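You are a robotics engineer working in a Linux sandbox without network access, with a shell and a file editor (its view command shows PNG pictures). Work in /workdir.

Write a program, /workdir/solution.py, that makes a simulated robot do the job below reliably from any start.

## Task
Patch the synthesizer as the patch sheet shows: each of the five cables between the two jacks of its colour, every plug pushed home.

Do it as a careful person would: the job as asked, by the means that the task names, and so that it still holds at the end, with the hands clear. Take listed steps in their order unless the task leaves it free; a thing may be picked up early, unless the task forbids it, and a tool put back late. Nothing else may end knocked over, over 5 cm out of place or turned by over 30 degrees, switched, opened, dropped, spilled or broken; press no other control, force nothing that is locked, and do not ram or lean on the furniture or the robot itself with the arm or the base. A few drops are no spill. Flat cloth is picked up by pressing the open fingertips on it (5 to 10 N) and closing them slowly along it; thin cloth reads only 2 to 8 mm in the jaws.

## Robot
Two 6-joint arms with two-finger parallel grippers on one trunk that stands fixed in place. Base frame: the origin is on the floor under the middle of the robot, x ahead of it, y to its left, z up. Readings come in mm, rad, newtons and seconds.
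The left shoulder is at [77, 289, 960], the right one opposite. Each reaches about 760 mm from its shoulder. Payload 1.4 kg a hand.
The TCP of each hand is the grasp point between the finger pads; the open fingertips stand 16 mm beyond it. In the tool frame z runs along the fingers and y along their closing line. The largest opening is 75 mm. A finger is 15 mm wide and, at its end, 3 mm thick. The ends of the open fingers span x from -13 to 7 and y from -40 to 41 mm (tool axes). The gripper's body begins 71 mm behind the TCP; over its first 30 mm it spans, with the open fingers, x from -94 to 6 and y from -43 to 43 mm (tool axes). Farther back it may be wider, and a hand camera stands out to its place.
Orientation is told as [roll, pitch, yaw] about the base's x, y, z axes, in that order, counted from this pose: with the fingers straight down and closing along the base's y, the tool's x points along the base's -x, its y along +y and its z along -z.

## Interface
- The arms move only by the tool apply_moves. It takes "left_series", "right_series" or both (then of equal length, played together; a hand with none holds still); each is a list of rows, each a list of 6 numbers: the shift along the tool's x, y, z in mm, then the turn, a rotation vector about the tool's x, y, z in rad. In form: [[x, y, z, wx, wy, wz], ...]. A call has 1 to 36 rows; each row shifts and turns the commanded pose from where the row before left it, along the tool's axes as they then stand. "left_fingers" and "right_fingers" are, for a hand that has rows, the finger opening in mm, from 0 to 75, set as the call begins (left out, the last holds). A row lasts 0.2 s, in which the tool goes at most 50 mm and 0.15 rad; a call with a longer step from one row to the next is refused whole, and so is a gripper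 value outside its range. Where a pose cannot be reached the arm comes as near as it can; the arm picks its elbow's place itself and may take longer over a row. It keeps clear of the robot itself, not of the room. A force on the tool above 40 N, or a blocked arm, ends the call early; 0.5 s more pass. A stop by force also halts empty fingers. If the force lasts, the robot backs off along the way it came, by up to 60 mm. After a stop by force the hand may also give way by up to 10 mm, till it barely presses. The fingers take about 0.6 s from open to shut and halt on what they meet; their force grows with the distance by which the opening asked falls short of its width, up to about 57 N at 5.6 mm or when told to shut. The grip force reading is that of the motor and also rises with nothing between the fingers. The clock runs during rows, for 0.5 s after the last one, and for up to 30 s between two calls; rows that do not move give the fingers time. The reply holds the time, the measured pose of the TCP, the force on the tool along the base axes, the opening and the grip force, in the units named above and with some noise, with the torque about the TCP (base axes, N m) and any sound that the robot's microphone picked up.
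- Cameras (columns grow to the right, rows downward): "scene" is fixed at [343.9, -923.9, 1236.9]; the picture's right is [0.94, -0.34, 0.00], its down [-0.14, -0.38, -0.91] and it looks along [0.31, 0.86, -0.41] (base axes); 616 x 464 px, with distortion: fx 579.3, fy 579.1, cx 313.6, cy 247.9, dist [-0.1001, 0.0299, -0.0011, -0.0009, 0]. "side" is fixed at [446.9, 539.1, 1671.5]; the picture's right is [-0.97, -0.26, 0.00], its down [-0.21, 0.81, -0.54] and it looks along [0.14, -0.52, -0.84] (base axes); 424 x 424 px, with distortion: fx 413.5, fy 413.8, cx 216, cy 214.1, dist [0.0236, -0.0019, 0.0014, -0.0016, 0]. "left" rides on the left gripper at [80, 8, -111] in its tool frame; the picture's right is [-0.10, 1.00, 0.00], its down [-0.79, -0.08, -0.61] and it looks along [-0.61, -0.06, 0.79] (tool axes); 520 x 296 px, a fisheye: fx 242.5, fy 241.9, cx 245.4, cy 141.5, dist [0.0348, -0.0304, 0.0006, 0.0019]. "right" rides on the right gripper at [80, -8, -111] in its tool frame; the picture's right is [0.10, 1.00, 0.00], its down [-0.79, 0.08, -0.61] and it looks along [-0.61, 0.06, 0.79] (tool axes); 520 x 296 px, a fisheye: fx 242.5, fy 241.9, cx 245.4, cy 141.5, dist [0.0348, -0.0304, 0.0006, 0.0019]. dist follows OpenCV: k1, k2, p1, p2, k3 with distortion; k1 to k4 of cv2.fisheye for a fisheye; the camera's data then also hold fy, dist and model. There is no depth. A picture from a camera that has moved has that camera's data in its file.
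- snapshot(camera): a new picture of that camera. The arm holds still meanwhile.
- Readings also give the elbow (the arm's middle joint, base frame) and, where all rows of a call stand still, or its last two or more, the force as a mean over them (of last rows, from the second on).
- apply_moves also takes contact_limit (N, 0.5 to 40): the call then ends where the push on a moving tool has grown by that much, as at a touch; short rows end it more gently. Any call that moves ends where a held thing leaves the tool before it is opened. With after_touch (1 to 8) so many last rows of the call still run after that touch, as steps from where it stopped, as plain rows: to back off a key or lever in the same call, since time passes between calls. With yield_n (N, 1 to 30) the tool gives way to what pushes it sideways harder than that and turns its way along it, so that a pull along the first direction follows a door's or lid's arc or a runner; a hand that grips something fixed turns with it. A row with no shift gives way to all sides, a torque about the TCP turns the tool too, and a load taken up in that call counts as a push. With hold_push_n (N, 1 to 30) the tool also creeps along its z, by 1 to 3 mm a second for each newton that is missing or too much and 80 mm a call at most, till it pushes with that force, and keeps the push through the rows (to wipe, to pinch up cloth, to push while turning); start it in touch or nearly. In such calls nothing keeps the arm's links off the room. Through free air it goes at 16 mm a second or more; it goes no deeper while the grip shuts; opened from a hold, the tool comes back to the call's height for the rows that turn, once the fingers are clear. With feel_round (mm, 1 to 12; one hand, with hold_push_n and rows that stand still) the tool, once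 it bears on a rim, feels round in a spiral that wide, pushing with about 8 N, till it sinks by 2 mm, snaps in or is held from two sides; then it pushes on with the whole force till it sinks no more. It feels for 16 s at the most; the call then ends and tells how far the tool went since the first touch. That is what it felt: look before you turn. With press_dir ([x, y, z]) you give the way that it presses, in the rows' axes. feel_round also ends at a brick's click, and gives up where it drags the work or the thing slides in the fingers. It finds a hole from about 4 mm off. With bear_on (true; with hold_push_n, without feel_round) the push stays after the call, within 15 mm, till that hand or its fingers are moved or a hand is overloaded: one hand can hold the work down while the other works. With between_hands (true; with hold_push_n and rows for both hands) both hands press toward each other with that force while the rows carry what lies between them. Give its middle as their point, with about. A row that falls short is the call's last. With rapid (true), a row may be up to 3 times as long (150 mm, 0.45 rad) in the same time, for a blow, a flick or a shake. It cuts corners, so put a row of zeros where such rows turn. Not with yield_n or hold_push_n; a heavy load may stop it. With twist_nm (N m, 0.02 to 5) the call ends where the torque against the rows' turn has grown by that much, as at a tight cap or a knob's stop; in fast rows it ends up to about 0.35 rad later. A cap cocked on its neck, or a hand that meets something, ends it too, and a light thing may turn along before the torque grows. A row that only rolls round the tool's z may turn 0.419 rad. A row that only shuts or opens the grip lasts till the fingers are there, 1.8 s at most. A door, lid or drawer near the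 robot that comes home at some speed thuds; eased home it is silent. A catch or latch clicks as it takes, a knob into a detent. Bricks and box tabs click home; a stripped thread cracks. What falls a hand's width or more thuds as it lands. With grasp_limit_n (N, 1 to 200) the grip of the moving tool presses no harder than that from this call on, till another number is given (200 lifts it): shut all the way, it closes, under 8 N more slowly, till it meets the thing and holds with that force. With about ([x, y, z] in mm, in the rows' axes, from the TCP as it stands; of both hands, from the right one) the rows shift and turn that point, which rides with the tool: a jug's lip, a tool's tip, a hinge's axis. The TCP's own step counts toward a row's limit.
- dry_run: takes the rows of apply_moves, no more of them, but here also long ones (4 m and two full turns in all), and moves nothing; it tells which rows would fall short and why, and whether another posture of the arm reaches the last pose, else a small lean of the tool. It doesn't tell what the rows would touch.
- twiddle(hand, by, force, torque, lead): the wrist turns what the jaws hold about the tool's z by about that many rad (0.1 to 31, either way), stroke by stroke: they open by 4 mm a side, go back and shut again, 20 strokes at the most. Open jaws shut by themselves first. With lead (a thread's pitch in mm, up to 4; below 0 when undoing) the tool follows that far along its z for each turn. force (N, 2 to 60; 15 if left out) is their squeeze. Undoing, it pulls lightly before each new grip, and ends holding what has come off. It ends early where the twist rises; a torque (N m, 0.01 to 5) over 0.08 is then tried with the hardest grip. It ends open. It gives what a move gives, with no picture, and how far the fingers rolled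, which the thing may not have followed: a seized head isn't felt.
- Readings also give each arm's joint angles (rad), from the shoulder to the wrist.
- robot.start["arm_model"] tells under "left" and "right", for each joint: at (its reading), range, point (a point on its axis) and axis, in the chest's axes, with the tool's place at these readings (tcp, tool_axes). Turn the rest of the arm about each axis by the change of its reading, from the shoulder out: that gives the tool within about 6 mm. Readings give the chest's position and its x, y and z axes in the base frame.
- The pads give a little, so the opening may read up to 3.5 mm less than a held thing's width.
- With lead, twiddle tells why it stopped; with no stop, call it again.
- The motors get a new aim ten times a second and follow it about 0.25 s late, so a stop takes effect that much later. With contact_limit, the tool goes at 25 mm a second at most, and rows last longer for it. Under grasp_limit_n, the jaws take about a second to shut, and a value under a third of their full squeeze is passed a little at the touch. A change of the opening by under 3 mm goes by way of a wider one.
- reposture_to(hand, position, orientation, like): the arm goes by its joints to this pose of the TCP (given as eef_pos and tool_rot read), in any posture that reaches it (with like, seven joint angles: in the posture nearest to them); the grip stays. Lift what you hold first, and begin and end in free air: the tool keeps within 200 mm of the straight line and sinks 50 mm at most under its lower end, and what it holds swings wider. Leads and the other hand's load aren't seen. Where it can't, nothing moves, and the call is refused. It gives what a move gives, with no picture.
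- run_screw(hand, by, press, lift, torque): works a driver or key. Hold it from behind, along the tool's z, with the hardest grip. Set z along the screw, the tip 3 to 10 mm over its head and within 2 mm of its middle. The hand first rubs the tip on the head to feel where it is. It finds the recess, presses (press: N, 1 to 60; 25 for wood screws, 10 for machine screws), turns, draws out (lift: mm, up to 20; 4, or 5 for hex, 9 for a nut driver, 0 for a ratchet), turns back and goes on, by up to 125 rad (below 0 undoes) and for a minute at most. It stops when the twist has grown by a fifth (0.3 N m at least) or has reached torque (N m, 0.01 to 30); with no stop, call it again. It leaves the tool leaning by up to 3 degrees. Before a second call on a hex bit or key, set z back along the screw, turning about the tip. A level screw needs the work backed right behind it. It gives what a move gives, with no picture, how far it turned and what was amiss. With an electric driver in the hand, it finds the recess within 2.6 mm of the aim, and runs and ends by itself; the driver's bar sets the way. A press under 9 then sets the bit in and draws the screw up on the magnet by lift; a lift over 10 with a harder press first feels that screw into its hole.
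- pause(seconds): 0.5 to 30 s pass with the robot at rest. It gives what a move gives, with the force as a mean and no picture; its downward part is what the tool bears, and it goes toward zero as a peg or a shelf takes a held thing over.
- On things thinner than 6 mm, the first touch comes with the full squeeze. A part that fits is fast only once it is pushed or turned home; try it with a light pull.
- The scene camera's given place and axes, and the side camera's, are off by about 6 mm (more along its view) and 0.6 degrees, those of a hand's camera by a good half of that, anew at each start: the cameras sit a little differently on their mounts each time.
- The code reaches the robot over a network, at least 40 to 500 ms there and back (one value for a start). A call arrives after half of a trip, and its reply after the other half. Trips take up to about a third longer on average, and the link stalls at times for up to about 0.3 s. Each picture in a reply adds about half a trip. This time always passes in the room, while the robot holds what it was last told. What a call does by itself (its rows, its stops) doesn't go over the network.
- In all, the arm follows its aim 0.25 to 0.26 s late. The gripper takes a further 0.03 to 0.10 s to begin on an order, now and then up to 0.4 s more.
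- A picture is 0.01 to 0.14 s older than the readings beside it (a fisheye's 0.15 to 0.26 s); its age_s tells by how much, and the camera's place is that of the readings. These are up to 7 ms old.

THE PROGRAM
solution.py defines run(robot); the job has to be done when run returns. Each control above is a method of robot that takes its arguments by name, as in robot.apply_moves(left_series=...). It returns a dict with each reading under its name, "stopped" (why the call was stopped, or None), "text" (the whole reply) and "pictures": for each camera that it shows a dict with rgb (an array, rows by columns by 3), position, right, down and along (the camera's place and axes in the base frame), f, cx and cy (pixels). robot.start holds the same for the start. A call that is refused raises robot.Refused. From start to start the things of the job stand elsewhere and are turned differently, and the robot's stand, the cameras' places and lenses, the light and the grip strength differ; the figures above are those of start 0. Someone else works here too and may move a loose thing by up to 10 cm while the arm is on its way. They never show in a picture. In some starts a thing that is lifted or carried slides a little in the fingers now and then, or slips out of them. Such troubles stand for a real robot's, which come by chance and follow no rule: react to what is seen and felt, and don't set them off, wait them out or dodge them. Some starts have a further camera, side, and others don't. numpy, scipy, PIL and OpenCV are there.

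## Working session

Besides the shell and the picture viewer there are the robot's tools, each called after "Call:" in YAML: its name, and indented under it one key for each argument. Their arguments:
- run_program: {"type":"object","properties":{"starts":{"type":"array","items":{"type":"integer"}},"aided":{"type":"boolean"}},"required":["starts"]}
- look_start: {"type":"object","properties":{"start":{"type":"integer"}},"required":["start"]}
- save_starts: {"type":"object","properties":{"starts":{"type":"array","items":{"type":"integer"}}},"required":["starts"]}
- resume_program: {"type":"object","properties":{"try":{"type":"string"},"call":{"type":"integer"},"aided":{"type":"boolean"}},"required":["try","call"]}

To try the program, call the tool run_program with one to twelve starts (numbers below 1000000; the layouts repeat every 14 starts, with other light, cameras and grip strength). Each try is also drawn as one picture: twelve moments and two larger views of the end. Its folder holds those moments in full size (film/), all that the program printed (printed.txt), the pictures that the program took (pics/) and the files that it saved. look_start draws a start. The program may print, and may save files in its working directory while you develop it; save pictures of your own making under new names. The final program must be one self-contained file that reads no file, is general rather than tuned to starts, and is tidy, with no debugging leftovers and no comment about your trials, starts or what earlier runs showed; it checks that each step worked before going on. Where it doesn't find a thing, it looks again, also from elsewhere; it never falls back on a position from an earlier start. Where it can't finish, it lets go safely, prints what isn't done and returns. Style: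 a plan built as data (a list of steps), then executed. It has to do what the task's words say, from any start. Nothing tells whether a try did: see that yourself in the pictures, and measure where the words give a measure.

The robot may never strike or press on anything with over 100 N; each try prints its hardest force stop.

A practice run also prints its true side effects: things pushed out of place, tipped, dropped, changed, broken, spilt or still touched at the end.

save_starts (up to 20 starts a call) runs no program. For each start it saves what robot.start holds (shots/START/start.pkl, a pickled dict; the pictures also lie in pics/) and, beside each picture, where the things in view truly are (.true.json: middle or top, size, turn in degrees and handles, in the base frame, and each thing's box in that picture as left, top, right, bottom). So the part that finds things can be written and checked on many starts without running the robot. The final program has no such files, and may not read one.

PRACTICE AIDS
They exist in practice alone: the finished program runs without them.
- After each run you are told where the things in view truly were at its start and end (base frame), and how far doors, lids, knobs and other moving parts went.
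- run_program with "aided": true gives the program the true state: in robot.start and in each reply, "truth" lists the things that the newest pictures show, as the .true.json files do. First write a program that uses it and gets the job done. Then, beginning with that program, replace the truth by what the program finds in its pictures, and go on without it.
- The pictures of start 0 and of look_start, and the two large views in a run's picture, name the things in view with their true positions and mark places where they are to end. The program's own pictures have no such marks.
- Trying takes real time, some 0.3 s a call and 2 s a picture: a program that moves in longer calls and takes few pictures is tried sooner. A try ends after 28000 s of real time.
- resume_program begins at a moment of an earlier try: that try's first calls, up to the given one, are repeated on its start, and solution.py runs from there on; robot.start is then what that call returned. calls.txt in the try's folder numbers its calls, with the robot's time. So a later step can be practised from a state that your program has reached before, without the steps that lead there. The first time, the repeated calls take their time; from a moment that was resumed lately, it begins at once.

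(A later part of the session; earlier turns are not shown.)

```bash
cd /workdir && wc -l src/*.py && cat src/a_geo.py src/b_cam.py src/c_arm.py
```

```text
   153 src/a_geo.py
   263 src/b_cam.py
   182 src/c_arm.py
   371 src/d_world.py
    47 src/e_sheet.py
   221 src/e_sight.py
    83 src/e_upright.py
   252 src/f_plan.py
   501 src/g_work.py
    69 src/z_run.py
  2142 total
"""Patch the synthesizer as its patch sheet shows.

Lengths are mm and angles rad, unless a name or comment says degrees. The panel frame has its origin on the
panel in the middle of the OUT row; x points to the knobs, y to the left, z up.
"""
import contextlib
import functools
import heapq
import itertools
from collections import namedtuple

import cv2
import numpy as np
from scipy import ndimage
from scipy.optimize import least_squares
from scipy.spatial.distance import cdist
from scipy.spatial.transform import Rotation

HANDS = ("left", "right")
UP = np.array([0., 0., 1.])
DOWN_POSE = np.diag([-1., 1., -1.])
rad = np.radians


class Trouble(Exception):
    """A step did not work."""


# ---------------------------------------------------------------- geometry

def unit(v):
    v = np.asarray(v, float)
    return v / np.maximum(np.linalg.norm(v, axis=-1, keepdims=True), 1e-12)


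def norm(v):
    return np.linalg.norm(v, axis=-1)


def rot(v):
    angle = np.sqrt(v[0] ** 2 + v[1] ** 2 + v[2] ** 2)
    if angle < 1e-12:
        return np.eye(3)
    k = np.array([[0, -v[2], v[1]], [v[2], 0, -v[0]], [-v[1], v[0], 0]]) / angle
    return np.eye(3) + np.sin(angle) * k + (1 - np.cos(angle)) * k @ k


def rotvec(R):
    return Rotation.from_matrix(R).as_rotvec()


def wrap(angle):
    return (angle + np.pi) % (2 * np.pi) - np.pi


def heading(angle):
    return np.array([np.cos(angle), np.sin(angle), 0.])


def azimuth(v):
    return np.arctan2(v[1], v[0])


class Pose:
    """A rigid transform."""

    def __init__(self, p=(0, 0, 0), R=None):
        self.p = np.array(p, float)
        self.R = np.eye(3) if R is None else R

    def __matmul__(self, other):
        if isinstance(other, Pose):
            return Pose(self.p + self.R @ other.p, self.R @ other.R)
        return np.asarray(other, float) @ self.R.T + self.p

    def inv(self):
        return Pose(-self.p @ self.R, self.R.T)

    def shifted(self, by):
        return Pose(self.p + by, self.R)

    def nudged(self, d):
        """Shifted by d[:3] and turned about its own origin by d[3:], both in the parent's axes."""
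        return Pose(self.p + d[:3], rot(d[3:]) @ self.R)

    def minus(self, other):
        return np.r_[self.p - other.p, rotvec(self.R @ other.R.T)]


def tool_axes(yaw, tilt):
    """Fingers closing level, turned to the heading yaw and tilted from straight down toward it."""
    return rot([0, 0, yaw]) @ rot([0, -tilt, 0]) @ DOWN_POSE


# ---------------------------------------------------------------- arm kinematics

SHOULDER = {"left": np.array([60., 300., 960.]), "right": np.array([60., -300., 960.])}
JOINT_RANGE = np.array([[-2.58, 2.58], [-1.535, 2.059], [0.035, 3.054],
                        [-1.535, 1.535], [-1.535, 1.535], [-2.059, 2.059]])
UPPER_ARM, FOREARM, WRIST_LINK, WRIST_TO_TCP = 264., np.array([-60., 0., 245.]), 74., np.array([44., 0., 166.3])


def forward(hand, q):
    """The tool's pose, and the places of shoulder, elbow, wrist pitch joint and wrist centre."""
    A = rot([0, 0, q[0]])
    points = [SHOULDER[hand] + A @ [20, 0, 0]]
    for angle, link in zip(q[1:4], ([0, 0, UPPER_ARM], FOREARM, [0, 0, WRIST_LINK])):
        A = A @ rot([0, angle, 0])
        points.append(points[-1] + A @ link)
    A = A @ rot([-q[4], 0, 0]) @ rot([0, 0, q[5]])
    return Pose(points[-1] + A @ WRIST_TO_TCP, A), np.array(points)


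def inverse(hand, pose):
    """Joint angles for a pose (None if too far) and the reach that is left over."""
    wrist = pose.p - pose.R @ WRIST_TO_TCP - SHOULDER[hand]
    swing = azimuth(wrist)
    out, side, z = heading(swing), heading(swing + np.pi / 2), pose.R[:, 2]
    link = unit(z - side * (z @ side))
    joint = wrist - WRIST_LINK * link
    r, h = joint @ out - 20, joint[2]
    span, a, b = np.hypot(r, h), UPPER_ARM, norm(FOREARM)
    if not 60 < span < a + b:
        return None, a + b - span
    lift = np.arctan2(r, h) - np.arccos((a * a + span * span - b * b) / (2 * a * span))
    elbow = np.pi - np.arccos((a * a + b * b - span * span) / (2 * a * b)) + np.arctan2(-FOREARM[0], FOREARM[2])
    x0 = np.cross(side, link)
    roll = np.arctan2(pose.R[:, 0] @ np.cross(z, x0), pose.R[:, 0] @ x0)
    pitch = wrap(np.arctan2(link @ out, link[2]) - lift - elbow)
    return np.array([swing, lift, elbow, pitch, np.arcsin(np.clip(z @ side, -1, 1)), roll]), a + b - span


def within_range(q, margin):
    return q is not None and bool(np.all((q > JOINT_RANGE[:, 0] + margin) & (q < JOINT_RANGE[:, 1] - margin)))


# Sections of a finger: z, x from, x to, thickness (tool axes).
FINGER = ((16, -5, 6, 3), (-25, -43, 7, 14), (-52, -72, 7, 26), (-54, -94, 7, 28), (-70, -94, 7, 28))


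def finger_corners(side, opening):
    return np.array([[[x, side * (opening / 2 + y), z] for x in (x0, x1) for y in (0, thick)]
                     for z, x0, x1, thick in FINGER], float)


def inside_hand(points, opening, margin):
    """Which points (tool frame) lie in the fingers or the gripper's body."""
    x, y, z = np.moveaxis(points, -1, 0)
    levels, backs, fronts, thick = np.array(FINGER[::-1], float).T
    inner = np.where(z > levels[0], opening / 2 - margin, -1)
    return ((z < levels[-1] + margin) & (z > -200) & (x < np.interp(z, levels, fronts) + margin)
            & (x > np.interp(z, levels, backs) - 1.4 * margin)
            & (abs(y) > inner) & (abs(y) < opening / 2 + np.interp(z, levels, thick) + margin))

# ---------------------------------------------------------------- cameras

# Hue and its tolerance (degrees), and the least saturation, of each cable.
COLOURS = {"red": (0, 10, .45), "yellow": (47, 9, .53), "green": (131, 26, .28),
           "blue": (221, 16, .36), "purple": (281, 24, .28)}


class View:
    """A picture with its lens and its pose in the base frame (axes: right, down, along)."""

    def __init__(self, name, data):
        self.name, self.rgb = name, np.ascontiguousarray(data["rgb"])
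        u, _, vt = np.linalg.svd(np.array([data["right"], data["down"], data["along"]], float).T)
        self.given = self.pose = Pose(data["position"], u @ vt)
        self.f = np.array([data["f"], data.get("fy", data["f"])], float)
        self.c = np.array([data["cx"], data["cy"]], float)
        self.k = np.r_[np.array(data.get("dist", []), float), np.zeros(5)]
        self.fisheye = data.get("model") == "fisheye"
        self.size = np.array(self.rgb.shape[1::-1])
        self.colours, self.doubt = {}, 2.5
        self.clear = np.ones(self.rgb.shape[:2], np.uint8)
        if self.fisheye:
            pixels = np.stack(np.meshgrid(*map(np.arange, self.size)), -1)
            self.clear[norm((pixels - self.c) / self.f) > 1.07] = 0

    def colour(self, name):
        """How clearly each pixel has this cable's colour, from 0 to 1."""
        if name not in self.colours:
            hue, tolerance, least = COLOURS[name]
            smooth = cv2.GaussianBlur(self.rgb.astype(np.float32) / 255, (0, 0), 0.6)
            h, s, v = cv2.split(cv2.cvtColor(smooth, cv2.COLOR_RGB2HSV))
            off = abs((h - hue + 180) % 360 - 180) / tolerance
            self.colours[name] = (np.clip(2.5 - 2 * off, 0, 1) * np.clip(.5 + (s - least) / .16, 0, 1)
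                                  * np.clip(s * v / .04 - .7, 0, 1))
        return self.colours[name]

    def cable_pixels(self):
        return (sum(self.colour(name) for name in COLOURS) > .4).astype(np.uint8)

    def lens(self, q):
        k = self.k
        if self.fisheye:
            r = np.hypot(q[..., 0], q[..., 1])
            t = np.arctan2(r, q[..., 2])
            s = np.minimum(t * t, 2.)
            scale = t * (1 + s * (k[0] + s * (k[1] + s * (k[2] + s * k[3])))) / np.maximum(r, 1e-9)
            return q[..., :2] * scale[..., None] * self.f + self.c
        depth = np.maximum(q[..., 2], 1e-3)
        x, y = q[..., 0] / depth, q[..., 1] / depth
        s = np.minimum(x * x + y * y, 1.2)
        m = 1 + s * (k[0] + s * (k[1] + s * k[4]))
        return np.stack([x * m + 2 * k[2] * x * y + k[3] * (s + 2 * x * x),
                         y * m + k[2] * (s + 2 * y * y) + 2 * k[3] * x * y], -1) * self.f + self.c

    def project(self, points, pose=None):
        return self.lens((pose or self.pose).inv() @ points)

    def rays(self, pixels):
        pixels = np.asarray(pixels, float)
        n = (pixels - self.c) / self.f
        for _ in range(10):
            if self.fisheye:
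                t = norm(n)[..., None]
                q = np.concatenate([n * np.sinc(t / np.pi), np.cos(t)], -1)
            else:
                q = np.concatenate([n, np.ones_like(n[..., :1])], -1)
            n = n + (pixels - self.lens(q)) / self.f
        return unit(q) @ self.pose.R.T

    def on_level(self, pixels, z):
        rays = self.rays(pixels)
        return self.pose.p + rays * ((z - self.pose.p[2]) / np.minimum(rays[..., 2], -1e-3))[..., None]

    def sample(self, image, pixels):
        """The image's values at these pixels, zero outside it."""
        shape = pixels.shape[:-1]
        uv = np.clip(pixels, -99, 9999).astype(np.float32).reshape(-1, shape[-1], 2)
        return cv2.remap(image, uv[..., 0], uv[..., 1], cv2.INTER_LINEAR).reshape(shape + image.shape[2:])

    def hide(self, points, margin):
        """Mark what lies behind the hull of these points as not to be used."""
        local = self.pose.inv() @ np.reshape(points, (-1, 3))
        local = local[local[:, 2] > 0.15 * norm(local)]
        if len(local) > 2:
            hull = cv2.convexHull(np.round(np.clip(self.lens(local), -3000, 3000)).astype(np.int32))
            cv2.fillConvexPoly(self.clear, hull, 0)
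            cv2.polylines(self.clear, [hull], True, 0, 2 * margin + 1)

    def hide_hand(self, tool, opening, margin):
        for side in (-1, 1):
            corners = finger_corners(side, opening)
            for i in range(len(corners) - 1):
                self.hide(tool @ corners[i:i + 2], margin)
        self.hide(tool @ list(itertools.product((-94, 7), (-64, 0, 64), (-60, -100))), margin)


def pose_jacobian(view, pose, points):
    """Pixels of the points and their derivatives by Pose.nudged."""
    pixels = view.project(points, pose)
    steps = np.diag([.01, .01, .01, 1e-5, 1e-5, 1e-5])
    return pixels, np.stack([(view.project(points, pose.nudged(s)) - pixels) / s.sum() for s in steps], -1)


# ---------------------------------------------------------------- the synthesizer's panel

PITCH, COLUMNS, ROW_X = 48., 6, {"OUT": 0., "IN": -46.}
JACKS = list(itertools.product(ROW_X, range(COLUMNS)))
PANEL_HEIGHT = 51.5
STRIP = (-25., 16., 156.)
FACE_X, FACE_Y, FACE_RES = (-72., 42.), (-162., 162.), 0.5


def jack_place(jack):
    row, column = jack
    return np.array([ROW_X[row], PITCH * ((COLUMNS - 1) / 2 - column), 0.])


JACK_PLACES = np.array([jack_place(jack) for jack in JACKS])


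def plane_grid(x_range, y_range, res, z=0.):
    x, y = np.meshgrid(np.arange(*x_range, res) + res / 2, np.arange(*y_range, res) + res / 2, indexing="ij")
    return np.stack([x, y, np.full_like(x, z)], -1)


def masked_correlation(image, seen, patch, least=0.5):
    """Normalised correlation of a patch with an image of which only some pixels count."""
    def slide(a, b):
        return cv2.matchTemplate(a.astype(np.float32), b.astype(np.float32), cv2.TM_CCORR)
    ones, patch = np.ones_like(patch), patch - patch.mean()
    image = (image - (image * seen).sum() / max(seen.sum(), 1)) * seen
    n = np.maximum(slide(seen, ones), 1)
    si, sp = slide(image, ones), slide(seen, patch)
    spread_i = np.maximum(slide(image * image, ones) - si * si / n, 0) + 1e-4 * n
    spread_p = np.maximum(slide(seen, patch * patch) - sp * sp / n, 0) + 2e-3 * n
    score = (slide(image, patch) - si * sp / n) / np.sqrt(spread_i * spread_p)
    return np.where(n > least * patch.size, score, -1), n / patch.size


def peak(score):
    """The highest score with its place to a fraction of a cell; None if it lies on the border."""
    i, j = np.unravel_index(score.argmax(), score.shape)
    if not (0 < i < score.shape[0] - 1 and 0 < j < score.shape[1] - 1) or score[i - 1:i + 2, j - 1:j + 2].min() < -.9:
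        return None
    s = score[i - 1:i + 2, j - 1:j + 2].astype(float)
    slope = np.array([s[2, 1] - s[0, 1], s[1, 2] - s[1, 0]]) / 2
    cross = (s[2, 2] + s[0, 0] - s[0, 2] - s[2, 0]) / 4
    curve = np.array([[s[2, 1] + s[0, 1] - 2 * s[1, 1], cross], [cross, s[1, 2] + s[1, 0] - 2 * s[1, 1]]])
    return s[1, 1], np.array([i, j]) + np.clip(-np.linalg.solve(curve - 1e-6 * np.eye(2), slope), -1, 1)


class Face:
    """The panel's printed face: drawn from its measures at first, then learnt from pictures."""

    def __init__(self):
        grid = plane_grid(FACE_X, FACE_Y, FACE_RES)
        x, y = grid[..., 0], grid[..., 1]
        self.look = np.where((x > STRIP[0]) & (x < STRIP[1]) & (abs(y) < STRIP[2]), .9, .2).astype(np.float32)
        self.patches = []
        for row, column in JACKS:
            jack = jack_place((row, column))
            r = norm(grid - jack)
            self.look[r < 5.2] = .58
            self.look[r < 2.1] = .05
            self.look[(abs(x - jack[0] + 14.5) < 3.5) & (abs(y - jack[1]) < 15)] = .55
            self.patches.append((jack + [6, 0, 0], 14, 14) if row == "OUT" else (jack, 9, 14))
        self.total, self.weight = 1e-3 * self.look, np.full_like(self.look, 1e-3)
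        self.learnt = False

    @staticmethod
    def rectified(view, pose, margin, res):
        """The picture's brightness on the panel's plane, and where that is free of hands and cables."""
        grid = plane_grid((FACE_X[0] - margin, FACE_X[1] + margin), (FACE_Y[0] - margin, FACE_Y[1] + margin), res)
        pixels = view.project(grid, pose)
        free = view.clear * (cv2.dilate(view.cable_pixels(), np.ones((3, 3))) == 0)
        grey = view.rgb.astype(np.float32).mean(-1) / 255
        return view.sample(grey, pixels), (view.sample(free.astype(np.float32), pixels) > .99).astype(np.float32)

    def search(self, view, pose, margin, turns, scales, res=2.):
        """The best match of the whole face when the camera is shifted, turned and scaled about the panel."""
        patch = cv2.resize(self.look, None, fx=FACE_RES / res, fy=FACE_RES / res, interpolation=cv2.INTER_AREA)
        best = (-1, pose)
        for turn, scale in itertools.product(turns, scales):
            tried = Pose(R=rot([0, 0, turn])) @ Pose(pose.p * scale, pose.R)
            score, share = masked_correlation(*self.rectified(view, tried, margin, res), patch, 0.4)
            score = score * share ** 0.25
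            i, j = np.unravel_index(score.argmax(), score.shape)
            if score[i, j] > best[0]:
                best = (score[i, j], tried.shifted([margin - i * res, margin - j * res, 0]))
        return best

    def matches(self, view, pose, margin, res):
        """Points of the face and the pixels at which their surroundings are found."""
        grey, seen = self.rectified(view, pose, margin, res)
        look = cv2.resize(self.look, None, fx=FACE_RES / res, fy=FACE_RES / res, interpolation=cv2.INTER_AREA)
        look = cv2.GaussianBlur(look, (0, 0), 0.7 / res)
        m, points, found = round(2 * margin / res), [], []
        for centre, half_x, half_y in self.patches:
            i0, i1 = (round((centre[0] + s * half_x - FACE_X[0]) / res) for s in (-1, 1))
            j0, j1 = (round((centre[1] + s * half_y - FACE_Y[0]) / res) for s in (-1, 1))
            window = np.s_[i0:i1 + m, j0:j1 + m]
            best = peak(masked_correlation(grey[window], seen[window], look[i0:i1, j0:j1], 0.6)[0])
            if best and best[0] > 0.6:
                points.append(centre)
                found.append(centre + np.r_[best[1] * res - margin, 0])
        return np.reshape(points, (-1, 3)), view.project(np.reshape(found, (-1, 3)), pose)

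    def register(self, view, guess, spread, margins=(12, 6, 3, 3)):
        """The camera's pose in the panel frame, its information matrix and the points that agree; or None."""
        prior = np.diag(np.repeat(spread, 3) ** -2.)
        pose, rng = guess, np.random.default_rng(0)
        for margin in margins:
            points, found = self.matches(view, pose, margin, 1. if margin > 4 else FACE_RES)
            if len(points) < 4:
                return None
            pixels, J = pose_jacobian(view, pose, points)

            def step(weights):
                info = np.einsum("n,nki,nkj->ij", weights, J, J)
                pull = np.einsum("n,nki,nk->i", weights, J, found - pixels) - prior @ pose.minus(guess)
                return np.linalg.solve(info + prior, pull), info

            def agreement(d, tolerance):
                return 1 / (1 + (norm(found - pixels - J @ d) / tolerance) ** 2) ** 2

            tolerance = max(0.9, margin / 4)
            trials = [step(10. * (rng.permutation(len(points)) < 3))[0] for _ in range(60)]
            d = max(trials, key=lambda t: agreement(t, tolerance).sum())
            for _ in range(5):
                d, info = step(10 * agreement(d, tolerance))
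                pose = pose.nudged(d)
                pixels, J = pose_jacobian(view, pose, points)
                d = np.zeros(6)
        good = points[norm(found - pixels) < 0.9]
        return (pose, info, good) if len(good) >= max(5, 0.5 * len(points)) else None

    def learn(self, view, pose):
        """Take over the labels from a registered picture, the more the finer it shows them."""
        grey, seen = self.rectified(view, pose, 0, FACE_RES)
        grid = plane_grid(FACE_X, FACE_Y, FACE_RES)
        x = grid[..., 0]
        levels = []
        for rows in (((x > 8) & (x < 13)) | (abs(x + 7.5) < 1), (abs(x + 33) < 4) | (abs(x - 22) < 2)):
            counted = seen * rows * (abs(grid[..., 1]) < 150)
            share = ndimage.gaussian_filter1d(counted.sum(0), 20) + 1e-6
            levels.append(ndimage.gaussian_filter1d((grey * counted).sum(0), 20) / share)
            seen = seen * (share > 2)
        light, dark = levels
        grey = .2 + .7 * (grey - dark) / np.maximum(light - dark, .05)
        weight = seen * (light - dark > .1) * (pose.p[2] / norm(grid - pose.p) ** 2 * 250) ** 4
        self.total, self.weight = self.total + weight * np.clip(grey, 0, 1.1), self.weight + weight
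        self.look = (self.total / self.weight).astype(np.float32)
        if not self.learnt:
            self.learnt = True
            for column in range(COLUMNS):
                y = jack_place(("OUT", column))[1]
                self.patches += [(np.array([x, y + side * 11, 0]), half, 12)
                                 for x, half in ((-19, 11), (-61, 8)) for side in (-1, 1)]
                self.patches.append((np.array([24, y, 0]), 13, 20))
            self.patches += [(np.array([0, 146, 0]), 9, 14), (np.array([-46, 144, 0]), 8, 12),
                             (np.array([12, -150, 0]), 10, 10), (np.array([-22, -150, 0]), 10, 10)]


# ---------------------------------------------------------------- arms

# What is unknown about an arm: six joint offsets, the camera's seat (six numbers), the sag of three joints,
# and a shift of the whole arm.
ARM_SPREAD = np.r_[rad([.4, .4, .3, 3.2, 3.2, 3.2]), [3.] * 3, [rad(.35)] * 3, [rad(.35)] * 3, [2.5] * 3]
ZEROED_AT = np.array([0, .4, 1.5, np.pi - 1.9, 0, 0])  # the posture in which the offsets do not shift the tool
PLAY = np.diag([.6] * 3 + [rad(.2)] * 3) ** 2
STIFFNESS = 1000 * np.array([250., 400., 250., 14., 17., 17.])  # of the joints, in N mm a rad
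STILL = [0.] * 6


def tool_reading(reply, hand):
    turn = Rotation.from_euler("xyz", reply[hand + "_tool_rot"]).as_matrix()
    return Pose(reply[hand + "_eef_pos"], turn @ DOWN_POSE)


def sagged(q, errors):
    """The true joint angles behind the read ones."""
    lean = np.sin(np.cumsum(q[1:4]))
    load = np.array([lean @ [1, .7, .3], lean @ [0, .7, .3], lean[2]])
    return q + errors[:6] + np.r_[0, errors[12:15] * load, 0, 0]


def arm_shift(errors):
    wrist = np.r_[0, 0, 0, errors[3:6]]
    return forward("left", ZEROED_AT)[0].p - forward("left", ZEROED_AT + wrist)[0].p + errors[15:]


def between(a, b, step=35., turn=0.11):
    """Poses from a (left out) straight to b."""
    d = b.minus(a)
    n = max(1, int(np.ceil(max(norm(d[:3]) / step, norm(d[3:]) / turn))))
    return [a.nudged(d * (i + 1) / n) for i in range(n)]


class Arm:
    """One arm, moved in true poses: its joint errors are learnt from where its camera sees the panel."""

    def __init__(self, robot, hand, make_way):
        self.robot, self.hand, self.make_way = robot, hand, make_way
        self.sightings, self.heard = [], ""
        self.believe(np.zeros(len(ARM_SPREAD)))
        self.read(robot.start)
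        self.lens = View(hand, robot.start["pictures"][hand])
        self.mount = self.reading.inv() @ self.lens.given
        self.reset_command()

    def believe(self, errors):
        self.errors, self.shift = errors, arm_shift(errors)

    def read(self, reply):
        hand = self.hand
        self.angles = j = [float(angle) for angle in reply[hand + "_joint angles"]]
        mirror = -1 if hand == "left" else 1
        self.q = np.array([mirror * j[0], j[1], j[3], j[4], mirror * (np.pi / 2 - j[5]), mirror * j[6]])
        self.reading = tool_reading(reply, hand)
        self.force = np.array(reply[hand + "_ft_force"], float)
        self.opening = reply[hand + "_gripper_width"]

    def reset_command(self):
        """Make the place where the hand is its command, from which the next rows count."""
        self.command = self.reading
        turn = Rotation.from_matrix(self.reading.R @ DOWN_POSE.T).as_euler("xyz")
        with contextlib.suppress(self.robot.Refused):
            self.read(self.robot.reposture_to(hand=self.hand, position=self.reading.p.tolist(),
                                              orientation=turn.tolist(), like=self.angles))

    def true_pose(self, q, reading, errors, shift):
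        return (forward(self.hand, sagged(q, errors))[0] @ forward(self.hand, q)[0].inv() @ reading).shifted(shift)

    @property
    def pose(self):
        return self.true_pose(self.q, self.reading, self.errors, self.shift)

    @property
    def aim(self):
        """The true pose that the present command stands for."""
        return self.true_pose(self.q, self.command, self.errors, self.shift)

    @property
    def camera(self):
        """The camera's pose in the tool frame."""
        return self.mount.nudged(self.errors[6:12])

    def joints(self, pose, spare=3., margin=0.03):
        """The joint readings that put the tool at this true pose; None where it is out of reach."""
        model, left_over = inverse(self.hand, pose.shifted(-self.shift))
        if model is None or left_over < spare:
            return None
        real, left_over = inverse(self.hand, pose)
        if left_over < spare or not within_range(real, margin):
            return None
        q = 2 * model - sagged(model, self.errors)
        q += model - sagged(q, self.errors)
        return q if within_range(q, margin) and q[2] > 0.24 + 3 * margin else None

    def misfit(self, errors, drift=Pose()):
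        """How far the pictures disagree with these errors, in units of their uncertainty, if the panel drifts so."""
        camera, shift = self.mount.nudged(errors[6:12]), arm_shift(errors)
        return np.concatenate([errors / ARM_SPREAD] + [
            weight @ ((drift @ panel).inv() @ self.true_pose(q, reading, errors, shift) @ camera).minus(seen)
            for q, reading, panel, seen, weight in self.sightings])

    def add_sighting(self, panel, seen, info):
        """Learn from a picture that was taken from the pose seen in the panel frame."""
        weight = np.linalg.cholesky(np.linalg.inv(np.linalg.inv(info + 1e-4 * np.eye(6)) + PLAY)).T
        self.sightings = self.sightings[:6] + self.sightings[6:][-14:] + [[self.q, self.reading, panel, seen, weight]]
        self.believe(ARM_SPREAD * least_squares(lambda z: self.misfit(z * ARM_SPREAD), self.errors / ARM_SPREAD,
                                                loss="soft_l1", f_scale=2, max_nfev=4).x)

    def rows(self, commands):
        """The rows that lead from the present command through these."""
        return [[float(v) for v in np.r_[(b.p - a.p) @ a.R, rotvec(a.R.T @ b.R)]]
                for a, b in zip([self.command] + commands, commands)]

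    def commands(self, poses):
        """The commands, a row apart, that take the tool through these true poses."""
        commands = [self.command]
        for pose in poses:
            q = self.joints(pose, -3, -.02)
            if q is None:
                raise Trouble(f"the {self.hand} arm cannot reach its way")
            commands += between(commands[-1], forward(self.hand, q)[0], 48, 0.145)
        return commands[1:]

    def objection(self, poses):
        """What the robot itself has against this way; empty if nothing."""
        commands = self.commands(poses)
        try:
            text = self.robot.dry_run(**{self.hand + "_series": self.rows(commands[::-1 - len(commands) // 36][::-1])})["text"]
        except self.robot.Refused:
            return ""
        return text if "fall short" in text else ""

    def play(self, poses, fingers=None, rest=1):
        """Go through these true poses, a row each, and stand still for some more."""
        if poses:
            self.make_way(self, poses)
        commands = self.commands(poses)
        rows = self.rows(commands) + [STILL] * rest
        grip = {} if fingers is None else {self.hand + "_fingers": float(fingers)}
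        for first in range(0, len(rows), 36):
            try:
                reply = self.robot.apply_moves(**{self.hand + "_series": rows[first:first + 36]}, **grip)
            except self.robot.Refused as refusal:
                self.reset_command()
                raise Trouble(f"a move was refused: {refusal}")
            self.read(reply)
            self.heard += " ".join(line for line in reply["text"].splitlines() if line.startswith("heard"))
            log(f"  {self.hand} t={reply['t']} rows={len(rows)} at={self.pose.p} err={self.reading.p - ([self.command] + commands)[-1].p} F={self.force} w={self.opening} {grip} {reply['stopped'] or ''}")  # DEV
            if reply["stopped"] or "out of reach" in reply["text"]:
                self.reset_command()
                raise Trouble(f"the {self.hand} arm was stopped: {reply['stopped'] or 'out of reach'}")
        self.command = commands[-1] if commands else self.command

    def line(self, target, step=35., **options):
        self.play(between(self.aim, target, step), **options)

    def grip(self, opening):
        self.play([], fingers=opening, rest=5)

    def approach(self, target, way, tolerance, trim=0.):
        """Come to a pose, always along the same way, till it is met. Gives the shift that the command needs."""
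        for _ in range(3):
            lead_in = between(self.aim, target.shifted(trim + 12 * way), 15)
            self.play(lead_in + [target.shifted(trim + d * way) for d in (8, 5, 2, 0)], rest=2)
            error = target.p - self.pose.p
            trim = trim + .8 * error
            if norm(error - way * (error @ way)) < tolerance:
                break
        return trim

    def pressing(self, pose, point, force):
        """The pose to command so that the soft joints, at this pose, press a point of the tool straight down."""
        q = inverse(self.hand, pose)[0]
        if q is None:
            raise Trouble(f"the {self.hand} arm cannot reach its way")
        heights = [(forward(self.hand, q + d)[0] @ point)[2] for d in np.vstack([np.zeros(6), 1e-4 * np.eye(6)])]
        bend = -force * (np.array(heights[1:]) - heights[0]) / 1e-4 / STIFFNESS
        poses = (forward(self.hand, q + share * bend)[0] for share in (1, .7, .4))
        return next((bent for bent in poses if self.joints(bent, 0, 0) is not None), pose)
```

```bash
cd /workdir && cat src/d_world.py
```

```text
# ---------------------------------------------------------------- the room

PIN, BODY, RELIEF = 14., 24., 10.
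MIDDLE, PLUG_LENGTH = PIN + BODY / 2, PIN + BODY + RELIEF
PLUG_RADIUS, PIN_RADIUS, CABLE_RADIUS = 6., 1.75, 2.
HOME, ENTERED = -13.5, -8.  # the heights of a pin's tip over the panel: pushed home, and just standing by itself

# Boxes in the panel frame; then the robot's own trunk in the base frame.
CASE = np.array([[-75., -172., -PANEL_HEIGHT], [79., 172., 3.]])
KNOBS = np.array([[42., -132., 0.], [68., 132., 17.]])
MAT, MAT_THICKNESS = np.array([[-95., -400.], [260., 400.]]), 6.
BEYOND_MAT = np.array([[[270., -600., -60.], [600., 600., 200.]], [[120., 420., -60.], [600., 700., 50.]],
                       [[120., -700., -60.], [600., -420., 50.]]])
TRUNK = np.array([[[-150., -432., 795.], [172., 432., 860.]], [[10., 255., 860.], [110., 345., 1000.]],
                  [[10., -345., 860.], [110., -255., 1000.]]])


def box_distance(points, box):
    off = np.maximum(box[0] - points, points - box[1])
    return norm(np.maximum(off, 0)) + np.minimum(off.max(-1), 0)


def box_crossed(box, start, ends):
    """Whether the line from the start to each end passes through the box."""
    way = np.where(abs(ends - start) < 1e-9, 1e-9, ends - start)
    crossings = np.array([(corner - start) / way for corner in box])
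    enter, leave = crossings.min(0).max(-1), crossings.max(0).min(-1)
    return (enter < leave) & (enter < 1) & (leave > 0)


def seated_box(jack):
    return jack_place(jack) + np.array([[-6.5, -6.5, 0], [6.5, 6.5, BODY + RELIEF / 2]])


def loop_box(jack):
    """The room that the cable of a seated plug takes."""
    return jack_place(jack) + np.array([[-25., -35., -200.], [100., 35., 165.]])


@functools.lru_cache(maxsize=200)
def hand_shape(hand, opening):
    """Points that span the hand (tool frame), their radii, and which of them are fingertips."""
    fingers = np.concatenate([finger_corners(side, opening) for side in (-1, 1)], 1)
    fingers = np.concatenate([fingers, np.linspace(fingers[0], fingers[1], 5)[1:-1], fingers[1:3].mean(0)[None]])
    fingers = fingers.reshape(-1, 3)
    body = list(itertools.product((-94, -44, 6), (-43, 0, 43), (-71, -101)))
    stick = np.linspace([80, 8 if hand == "left" else -8, -121], [0, 0, -121], 5)
    wrist = [[-44, 0, z] for z in (-130, -165, -200)]
    points = np.concatenate([fingers, body, stick, wrist])
    radii = np.r_[np.zeros(len(fingers) + len(body)), 15, [6] * 4, 30, 34, 38]
    return points, radii, points[:, 2] > -30


def arm_shape(arm, q, opening):
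    """Balls that cover the whole arm in the base frame, from the shoulder out."""
    tool, joints = forward(arm.hand, sagged(q, arm.errors))
    tool, joints = tool.shifted(arm.shift), joints + np.outer([0, .5, 1, 1], arm.shift)
    points, radii, _ = hand_shape(arm.hand, round(opening))
    links = np.concatenate([np.linspace(a, b, 6) for a, b in zip(joints[:-1], joints[1:])])
    return np.concatenate([links, tool @ points]), np.r_[[42] * len(links), radii + 4]


def in_open_view(lens, pixels, margin):
    """Whether these pixels of a hand's camera lie inside its picture and clear of its own narrow fingers."""
    u, v = pixels[..., 0] - lens.c[0], pixels[..., 1] - lens.c[1]
    inside = (v > margin - lens.c[1]) & (np.hypot(u, v) < lens.f[0] - margin) & (v < lens.c[1] - margin)
    return inside & (v < -32 - margin + np.maximum(abs(u) - 30, 0) * 1.2)


class Bench:
    """What is known about the workplace, and the means to look and to travel in it."""

    def __init__(self, robot):
        self.robot = robot
        self.arms = {hand: Arm(robot, hand, self.make_way) for hand in HANDS}
        self.fixed = [name for name in robot.start["pictures"] if name not in HANDS]
        self.face = Face()
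        self.panel, self.calibrated = None, False
        self.seated = {}  # the colour in each jack that holds a plug
        self.holder = None  # the arm that holds a plug

    def other(self, arm):
        return self.arms[HANDS[arm.hand == "left"]]

    @property
    def mat(self):
        return self.panel.p[2] - PANEL_HEIGHT

    # -- looking

    def picture(self, name):
        """A new picture, a hand's posed by its arm."""
        view = View(name, self.robot.snapshot(camera=name)["pictures"][name])
        if name in HANDS:
            view.pose = self.arms[name].pose @ self.arms[name].camera
        for arm in self.arms.values():
            view.hide_hand(arm.pose, arm.opening, 6 if arm.hand == name else 4)
        dump(view, self)  # DEV
        return view

    def search_panel(self, view):
        """Look for the panel all over the picture: its pose in the base frame, or None."""
        middle = Pose([480, 0, SHOULDER["left"][2] - 170])
        turns = rad(np.arange(-90, 91, 5))
        _, pose = self.face.search(view, middle.inv() @ view.pose, 320, turns, (.84, .92, 1, 1.09, 1.2), 4.)
        _, pose = self.face.search(view, pose, 30, rad(np.arange(-4, 5, 2)), (.96, 1, 1.04))
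        found = self.face.register(view, pose, (25, .02 if view.name in self.fixed else .1))
        log("search", view.name, found and len(found[2]))  # DEV
        if found is None or len(found[2]) < 8:
            return None
        panel = view.pose @ found[0].inv()
        return Pose(panel.p, rot([0, 0, azimuth(panel.R[:, 0])]))

    def find_panel(self, views):
        for view in itertools.chain(views, map(self.picture, HANDS)):
            self.panel = self.search_panel(view)
            if self.panel:
                return
        raise Trouble("the synthesizer is not in sight")

    def look(self, arm):
        """A hand's picture, posed by the panel if that is in view. It shows also if the synthesizer has been moved."""
        view = self.picture(arm.hand)
        guess, found = self.panel.inv() @ view.pose, None

        def drift():
            """Where the picture puts the panel, against where it is thought to be: along the table, and otherwise."""
            d = (view.pose @ found[0].inv()).minus(self.panel)
            return max(norm(d[:2]), 150 * abs(d[5])), max(abs(d[2]), 150 * norm(d[3:5]))

        if self.calibrated:
            found = self.face.register(view, guess, (3, .02))
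        if found is None or max(drift()) > 5:
            found = None
            if in_open_view(view, view.project(self.panel @ JACK_PLACES), 10).sum() > 5:
                margin, turns, scales = (120, range(-30, 31, 3), [1]) if self.calibrated else (60, range(-12, 13, 3), (.9, 1, 1.1))
                _, guess = self.face.search(view, guess, margin, rad(turns), scales)
                found = self.face.register(view, guess, (15, .1), (16, 10, 6, 3, 3))
            if found and self.calibrated and max(drift()) > 5:
                log("DRIFT", drift(), len(found[2]))  # DEV
                if len(found[2]) < 16 or drift()[1] > 7:
                    return view
                if drift()[0] > 6:
                    moved = view.pose @ found[0].inv()
                    self.panel = Pose([*moved.p[:2], self.panel.p[2]], rot([0, 0, azimuth(moved.R[:, 0])]))
        log("look", arm.hand, found and (len(found[2]), (view.pose @ found[0].inv()).minus(self.panel) * [1, 1, 1, 57.3, 57.3, 57.3]))  # DEV
        if found:
            seen, info, points = found
            view.pose, view.doubt = self.panel @ seen, max(.6, 12 / (len(points) + 3))
            if len(points) >= (30 if self.face.learnt else 10) and not self.seated and not self.holder:
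                self.face.learn(view, seen)
            if len(points) >= 10:
                arm.add_sighting(self.panel, seen, info)
        return view

    def settle_frames(self):
        """Fit the panel's place together with both arms' errors."""
        arms, n = list(self.arms.values()), len(ARM_SPREAD)

        def drift(z):
            return self.panel.nudged(np.r_[20 * z[:3], 0, 0, .04 * z[3]]) @ self.panel.inv()

        def misfit(z):
            return np.concatenate([z[:4]] + [arm.misfit(z[4 + i * n:4 + (i + 1) * n] * ARM_SPREAD, drift(z))
                                             for i, arm in enumerate(arms)])

        start = np.concatenate([np.zeros(4)] + [arm.errors / ARM_SPREAD for arm in arms])
        z = least_squares(misfit, start, loss="soft_l1", f_scale=2, max_nfev=15).x
        log("rms", np.std(misfit(z)))  # DEV
        shift = drift(z)
        for i, arm in enumerate(arms):
            arm.believe(z[4 + i * n:4 + (i + 1) * n] * ARM_SPREAD)
            for sighting in arm.sightings:
                sighting[2] = shift @ sighting[2]
            log("errors", arm.hand, np.degrees(arm.errors[:6]), arm.errors[6:9], np.degrees(arm.errors[9:15]), arm.errors[15:], arm.shift)  # DEV
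        self.panel, self.calibrated = shift @ self.panel, True
        log("panel", self.panel.p, np.degrees(azimuth(self.panel.R[:, 0])), "TRUE", true_panel(self) and true_panel(self).p)  # DEV

    # -- room to move

    def clearance(self, arm, pose, opening):
        """How far the fingertips stay from the things on the table, and the rest of the hand from the table too."""
        points, radii, tips = hand_shape(arm.hand, round(opening))
        local = self.panel.inv() @ pose @ points
        boxes = np.array([CASE, KNOBS, *BEYOND_MAT, *map(seated_box, self.seated)])
        gap = box_distance(local[:, None], boxes.swapaxes(0, 1)).min(1)
        height = local[:, 2] + PANEL_HEIGHT + MAT_THICKNESS * (local[:, 0] < MAT[0, 0] - 12)
        return gap[tips].min(), (np.minimum(gap, height) - radii)[~tips].min()

    def off_loops(self, arm, pose, opening):
        """How far the hand stays from the cables that stand up from the panel."""
        points, radii, _ = hand_shape(arm.hand, round(opening))
        local = self.panel.inv() @ pose @ points
        return min([(box_distance(local, loop_box(jack)) - radii).min() for jack in self.seated], default=99.)

    def off_trunk(self, arm, q, opening):
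        balls, radii = (part[9:] for part in arm_shape(arm, q, opening))
        return (box_distance(balls[:, None], TRUNK.swapaxes(0, 1)).min(1) - radii).min()

    def off_other_arm(self, arm, q, opening):
        other = self.other(arm)
        (mine, r), (theirs, s) = arm_shape(arm, q, opening), arm_shape(other, other.q, other.opening)
        return (cdist(mine, theirs) - r[:, None] - s).min()

    def can_take(self, arm, pose, opening, spare=3., margin=.03):
        """Whether the arm reaches this pose clear of the trunk."""
        q = arm.joints(pose, spare, margin)
        return q is not None and self.off_trunk(arm, q, opening) > 4

    def raised(self, arm, pose, height, opening):
        """A pose so much higher, pitched up or drawn in as far as the arm needs it."""
        outward = heading(azimuth(pose.p - SHOULDER[arm.hand]))
        for pitch, back in itertools.product((0, .15, .3, .5, .8), (0, 30, -30, 60, 100)):
            tried = Pose(pose.p + height * UP - back * outward, rot(pitch * np.cross(outward, UP)) @ pose.R)
            if self.can_take(arm, tried, opening):
                return tried
        return pose

    def route(self, arm, target, opening, load=None):
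        """Poses that lead to the target clear of everything: straight, by the joints, over the top or round the front."""
        start = arm.aim

        def by_joints(a, b):
            qa, qb = (inverse(arm.hand, pose)[0] for pose in (a, b))
            if qa is None or qb is None:
                return between(a, b)
            n = int(max(abs(qb - qa).max() / .08, len(between(a, b))))
            return [forward(arm.hand, q)[0] for q in np.linspace(qa, qb, n + 2)[1:]]

        def gaps(pose):
            points = self.panel.inv() @ pose @ np.array([[0, 0, 16], [0, 0, 16] if load is None else load])
            over_plugs = box_distance(points, CASE + [[0, 0, 0], [0, 0, 45 if self.seated else 15]]).min()
            return np.array([min(*self.clearance(arm, pose, opening), points[:, 2].min() + PANEL_HEIGHT),
                             over_plugs + 10, self.off_loops(arm, pose, opening) + 15])

        def brushing(path):
            """How much too near the path comes to the standing cables; None if it is not free."""
            worst = 0.
            for pose in path[len(path) // 2:] + path[:len(path) // 2]:
                q = arm.joints(pose, 0.5, 0.01)
                if q is None or self.off_trunk(arm, q, opening) < 0 or self.off_other_arm(arm, q, opening) < 12:
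                    return None
                short = np.min([[25] * 3] + [g - 2 + .35 * norm(pose.p - p) for p, g in ends], 0) - gaps(pose)
                if short[:2].max() > 0:
                    return None
                worst = max(worst, short[2])
            return worst

        def via(pose, rise, front):
            return self.raised(arm, pose.shifted(-front * self.panel.R[:, 0]), rise, opening) if rise else pose

        ends, found = [(pose.p, gaps(pose)) for pose in (start, target)], []
        detours = [(0, 0), (50, 0), (100, 0), (160, 0)] + [(15, 45), (15, 90), (70, 110), (220, 0)] * bool(self.seated)
        firsts, lasts = ([(norm(d), via(pose, *d)) for d in detours] for pose in (start, target))
        for (length, a), (more, b) in sorted(itertools.product(firsts, lasts), key=lambda pair: pair[0][0] + pair[1][0]):
            for middle in (between, by_joints):
                path = (between(start, a) if length else []) + middle(a, b) + (between(b, target) if more else [])
                worst = brushing(path)
                if worst == 0 and not arm.objection(path):
                    return path
                if worst:
                    found.append((worst + (length + more) / 20, path))
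        found = [path for _, path in sorted(found, key=lambda f: f[0])[:8]]
        log("brushing route", len(found))  # DEV
        return next((path for path in found if not arm.objection(path)), None)

    def travel(self, arm, target, fingers=None, load=None):
        path = self.route(arm, target, arm.opening if fingers is None else fingers, load)
        if path is None:
            raise Trouble(f"the {arm.hand} arm finds no free way")
        arm.play(path, fingers, rest=2)
        if norm(arm.reading.p - arm.command.p) > 25:
            arm.reset_command()
            raise Trouble(f"something holds the {arm.hand} arm back")

    def make_way(self, arm, poses):
        """Park the other arm if it is idle and stands in this one's way."""
        other = self.other(arm)
        if other is not self.holder and self.off_other_arm(arm, arm.q, 20) < 110 and "other arm" in arm.objection(poses):
            self.park(other)

    def park(self, arm):
        side = 1 if arm.hand == "left" else -1
        place = Pose([320, side * 460, self.panel.p[2] + 190], tool_axes(side * .4, 0))
        if norm(arm.pose.p - place.p) > 40:
            self.travel(arm, place)

    # -- places to look from

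    def viewpoints(self, arm, spot, worth):
        """Poses of this arm that show a spot, the best first.

        worth(eyes, jacks) rates the camera's places, given how many jacks each has in view.
        """
        outward, options = azimuth(spot - SHOULDER[arm.hand]), []
        places = np.array(list(itertools.product(range(-210, 121, 30), range(-210, 211, 30), (60, 100, 140, 190))), float)
        places += [spot[0], spot[1], self.panel.p[2]]
        over_case = box_distance(self.panel.inv() @ places * [1, 1, 0], CASE) < 40
        places = places[~over_case | (places[:, 2] > self.panel.p[2] + 80)]
        jacks, start = self.panel @ JACK_PLACES, self.panel.inv() @ spot
        screens = [CASE - [[0, 0, 0], [0, 0, 4]]] + [seated_box(jack) for jack in self.seated]
        screens = [box for box in screens if box_distance(start, box) > 0]
        for yaw, tilt in itertools.product(outward + rad(np.arange(-75, 76, 15)), rad([-15, 0, 15, 30, 45])):
            axes = tool_axes(yaw, tilt)
            eyes, turn = places + axes @ arm.camera.p, axes @ arm.camera.R
            seen = in_open_view(arm.lens, arm.lens.lens((spot - eyes) @ turn), 35)
            tools, eyes = places[seen], eyes[seen]
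            shown = in_open_view(arm.lens, arm.lens.lens((jacks - eyes[:, None]) @ turn), 15).sum(1)
            screened = sum(box_crossed(box, start, self.panel.inv() @ eyes) for box in screens)
            values = worth(eyes, shown) * .2 ** screened
            options += [(values[i], Pose(tools[i], axes)) for i in np.flatnonzero(values > 0)]
        for value, pose in sorted(options, key=lambda option: -option[0]):
            if (self.off_loops(arm, pose, 10) > 15 and self.can_take(arm, pose, 10, 10, .1)
                    and min(self.clearance(arm, pose, 10)) > 35):
                yield value, pose

    def sees_past_holder(self, arm, camera, spot):
        """Whether the hand that holds a plug leaves the spot and enough of the panel in this camera's view."""
        points = np.vstack([spot, self.panel @ JACK_PLACES])
        lines = self.holder.pose.inv() @ np.linspace(points, camera.p, 60)
        shown = in_open_view(arm.lens, arm.lens.project(points, camera), 15) & ~inside_hand(lines, 12, 2).any(0)
        return shown[0] and shown.sum() > 5

    def view_from_best(self, arms, spot, worth):
        """Take one of these arms to the best place to look at the spot from, and look."""
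        options = heapq.merge(*[zip(self.viewpoints(arm, spot, worth), itertools.repeat(arm)) for arm in arms],
                              key=lambda option: -option[0][0])
        tries = 0
        for (_, pose), arm in options:
            if not self.holder:
                self.park(self.other(arm))
            elif not self.sees_past_holder(arm, pose @ arm.camera, spot):
                continue
            if self.off_other_arm(arm, arm.joints(pose), 10) > 35:
                path = self.route(arm, pose, 10)
                if path:
                    arm.play(path, 0 if arm.opening > 12 else None, rest=2)
                    return self.look(arm)
                tries += 1
                if tries > 15:
                    break
        return None

    def calibrate(self, arm):
        """Show the panel to the hand's camera from postures that differ as much as they can."""
        jacks, options, visited = self.panel @ JACK_PLACES, [], []
        for x, y, z, yaw, tilt in itertools.product(
                (-130, -80, -30, 20), range(-180, 181, 60), (85, 120), range(-80, 81, 40), (-5, 15, 35, 55)):
            pose = self.panel @ Pose([x, y, z], tool_axes(rad(yaw), rad(tilt)))
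            camera = pose @ arm.camera
            shown = in_open_view(arm.lens, arm.lens.project(jacks, camera), 22)
            fineness = (shown * (camera.p[2] - jacks[:, 2]) / norm(jacks - camera.p) ** 2).sum()
            if (shown.sum() >= 9 and fineness > .018 and self.can_take(arm, pose, 12, 25, .17)
                    and min(self.clearance(arm, pose, 12)) > 45):
                options.append((pose, arm.joints(pose), shown.sum(), fineness))
        self.park(self.other(arm))
        while options and len(arm.sightings) < 5 and len(visited) < 9:
            if arm.sightings:
                options.sort(key=lambda o: min(norm(o[1] - q) for q in visited) * (o[2] * o[3]) ** .5)
            else:
                options.sort(key=lambda o: o[2] + 60 * o[3])
            pose, q, *_ = options.pop()
            path = self.route(arm, pose, 12)
            if path:
                visited.append(q)
                arm.play(path, 0, rest=2)
                self.look(arm)
        if len(arm.sightings) < 3:
            raise Trouble(f"the {arm.hand} camera cannot make out the panel")
```

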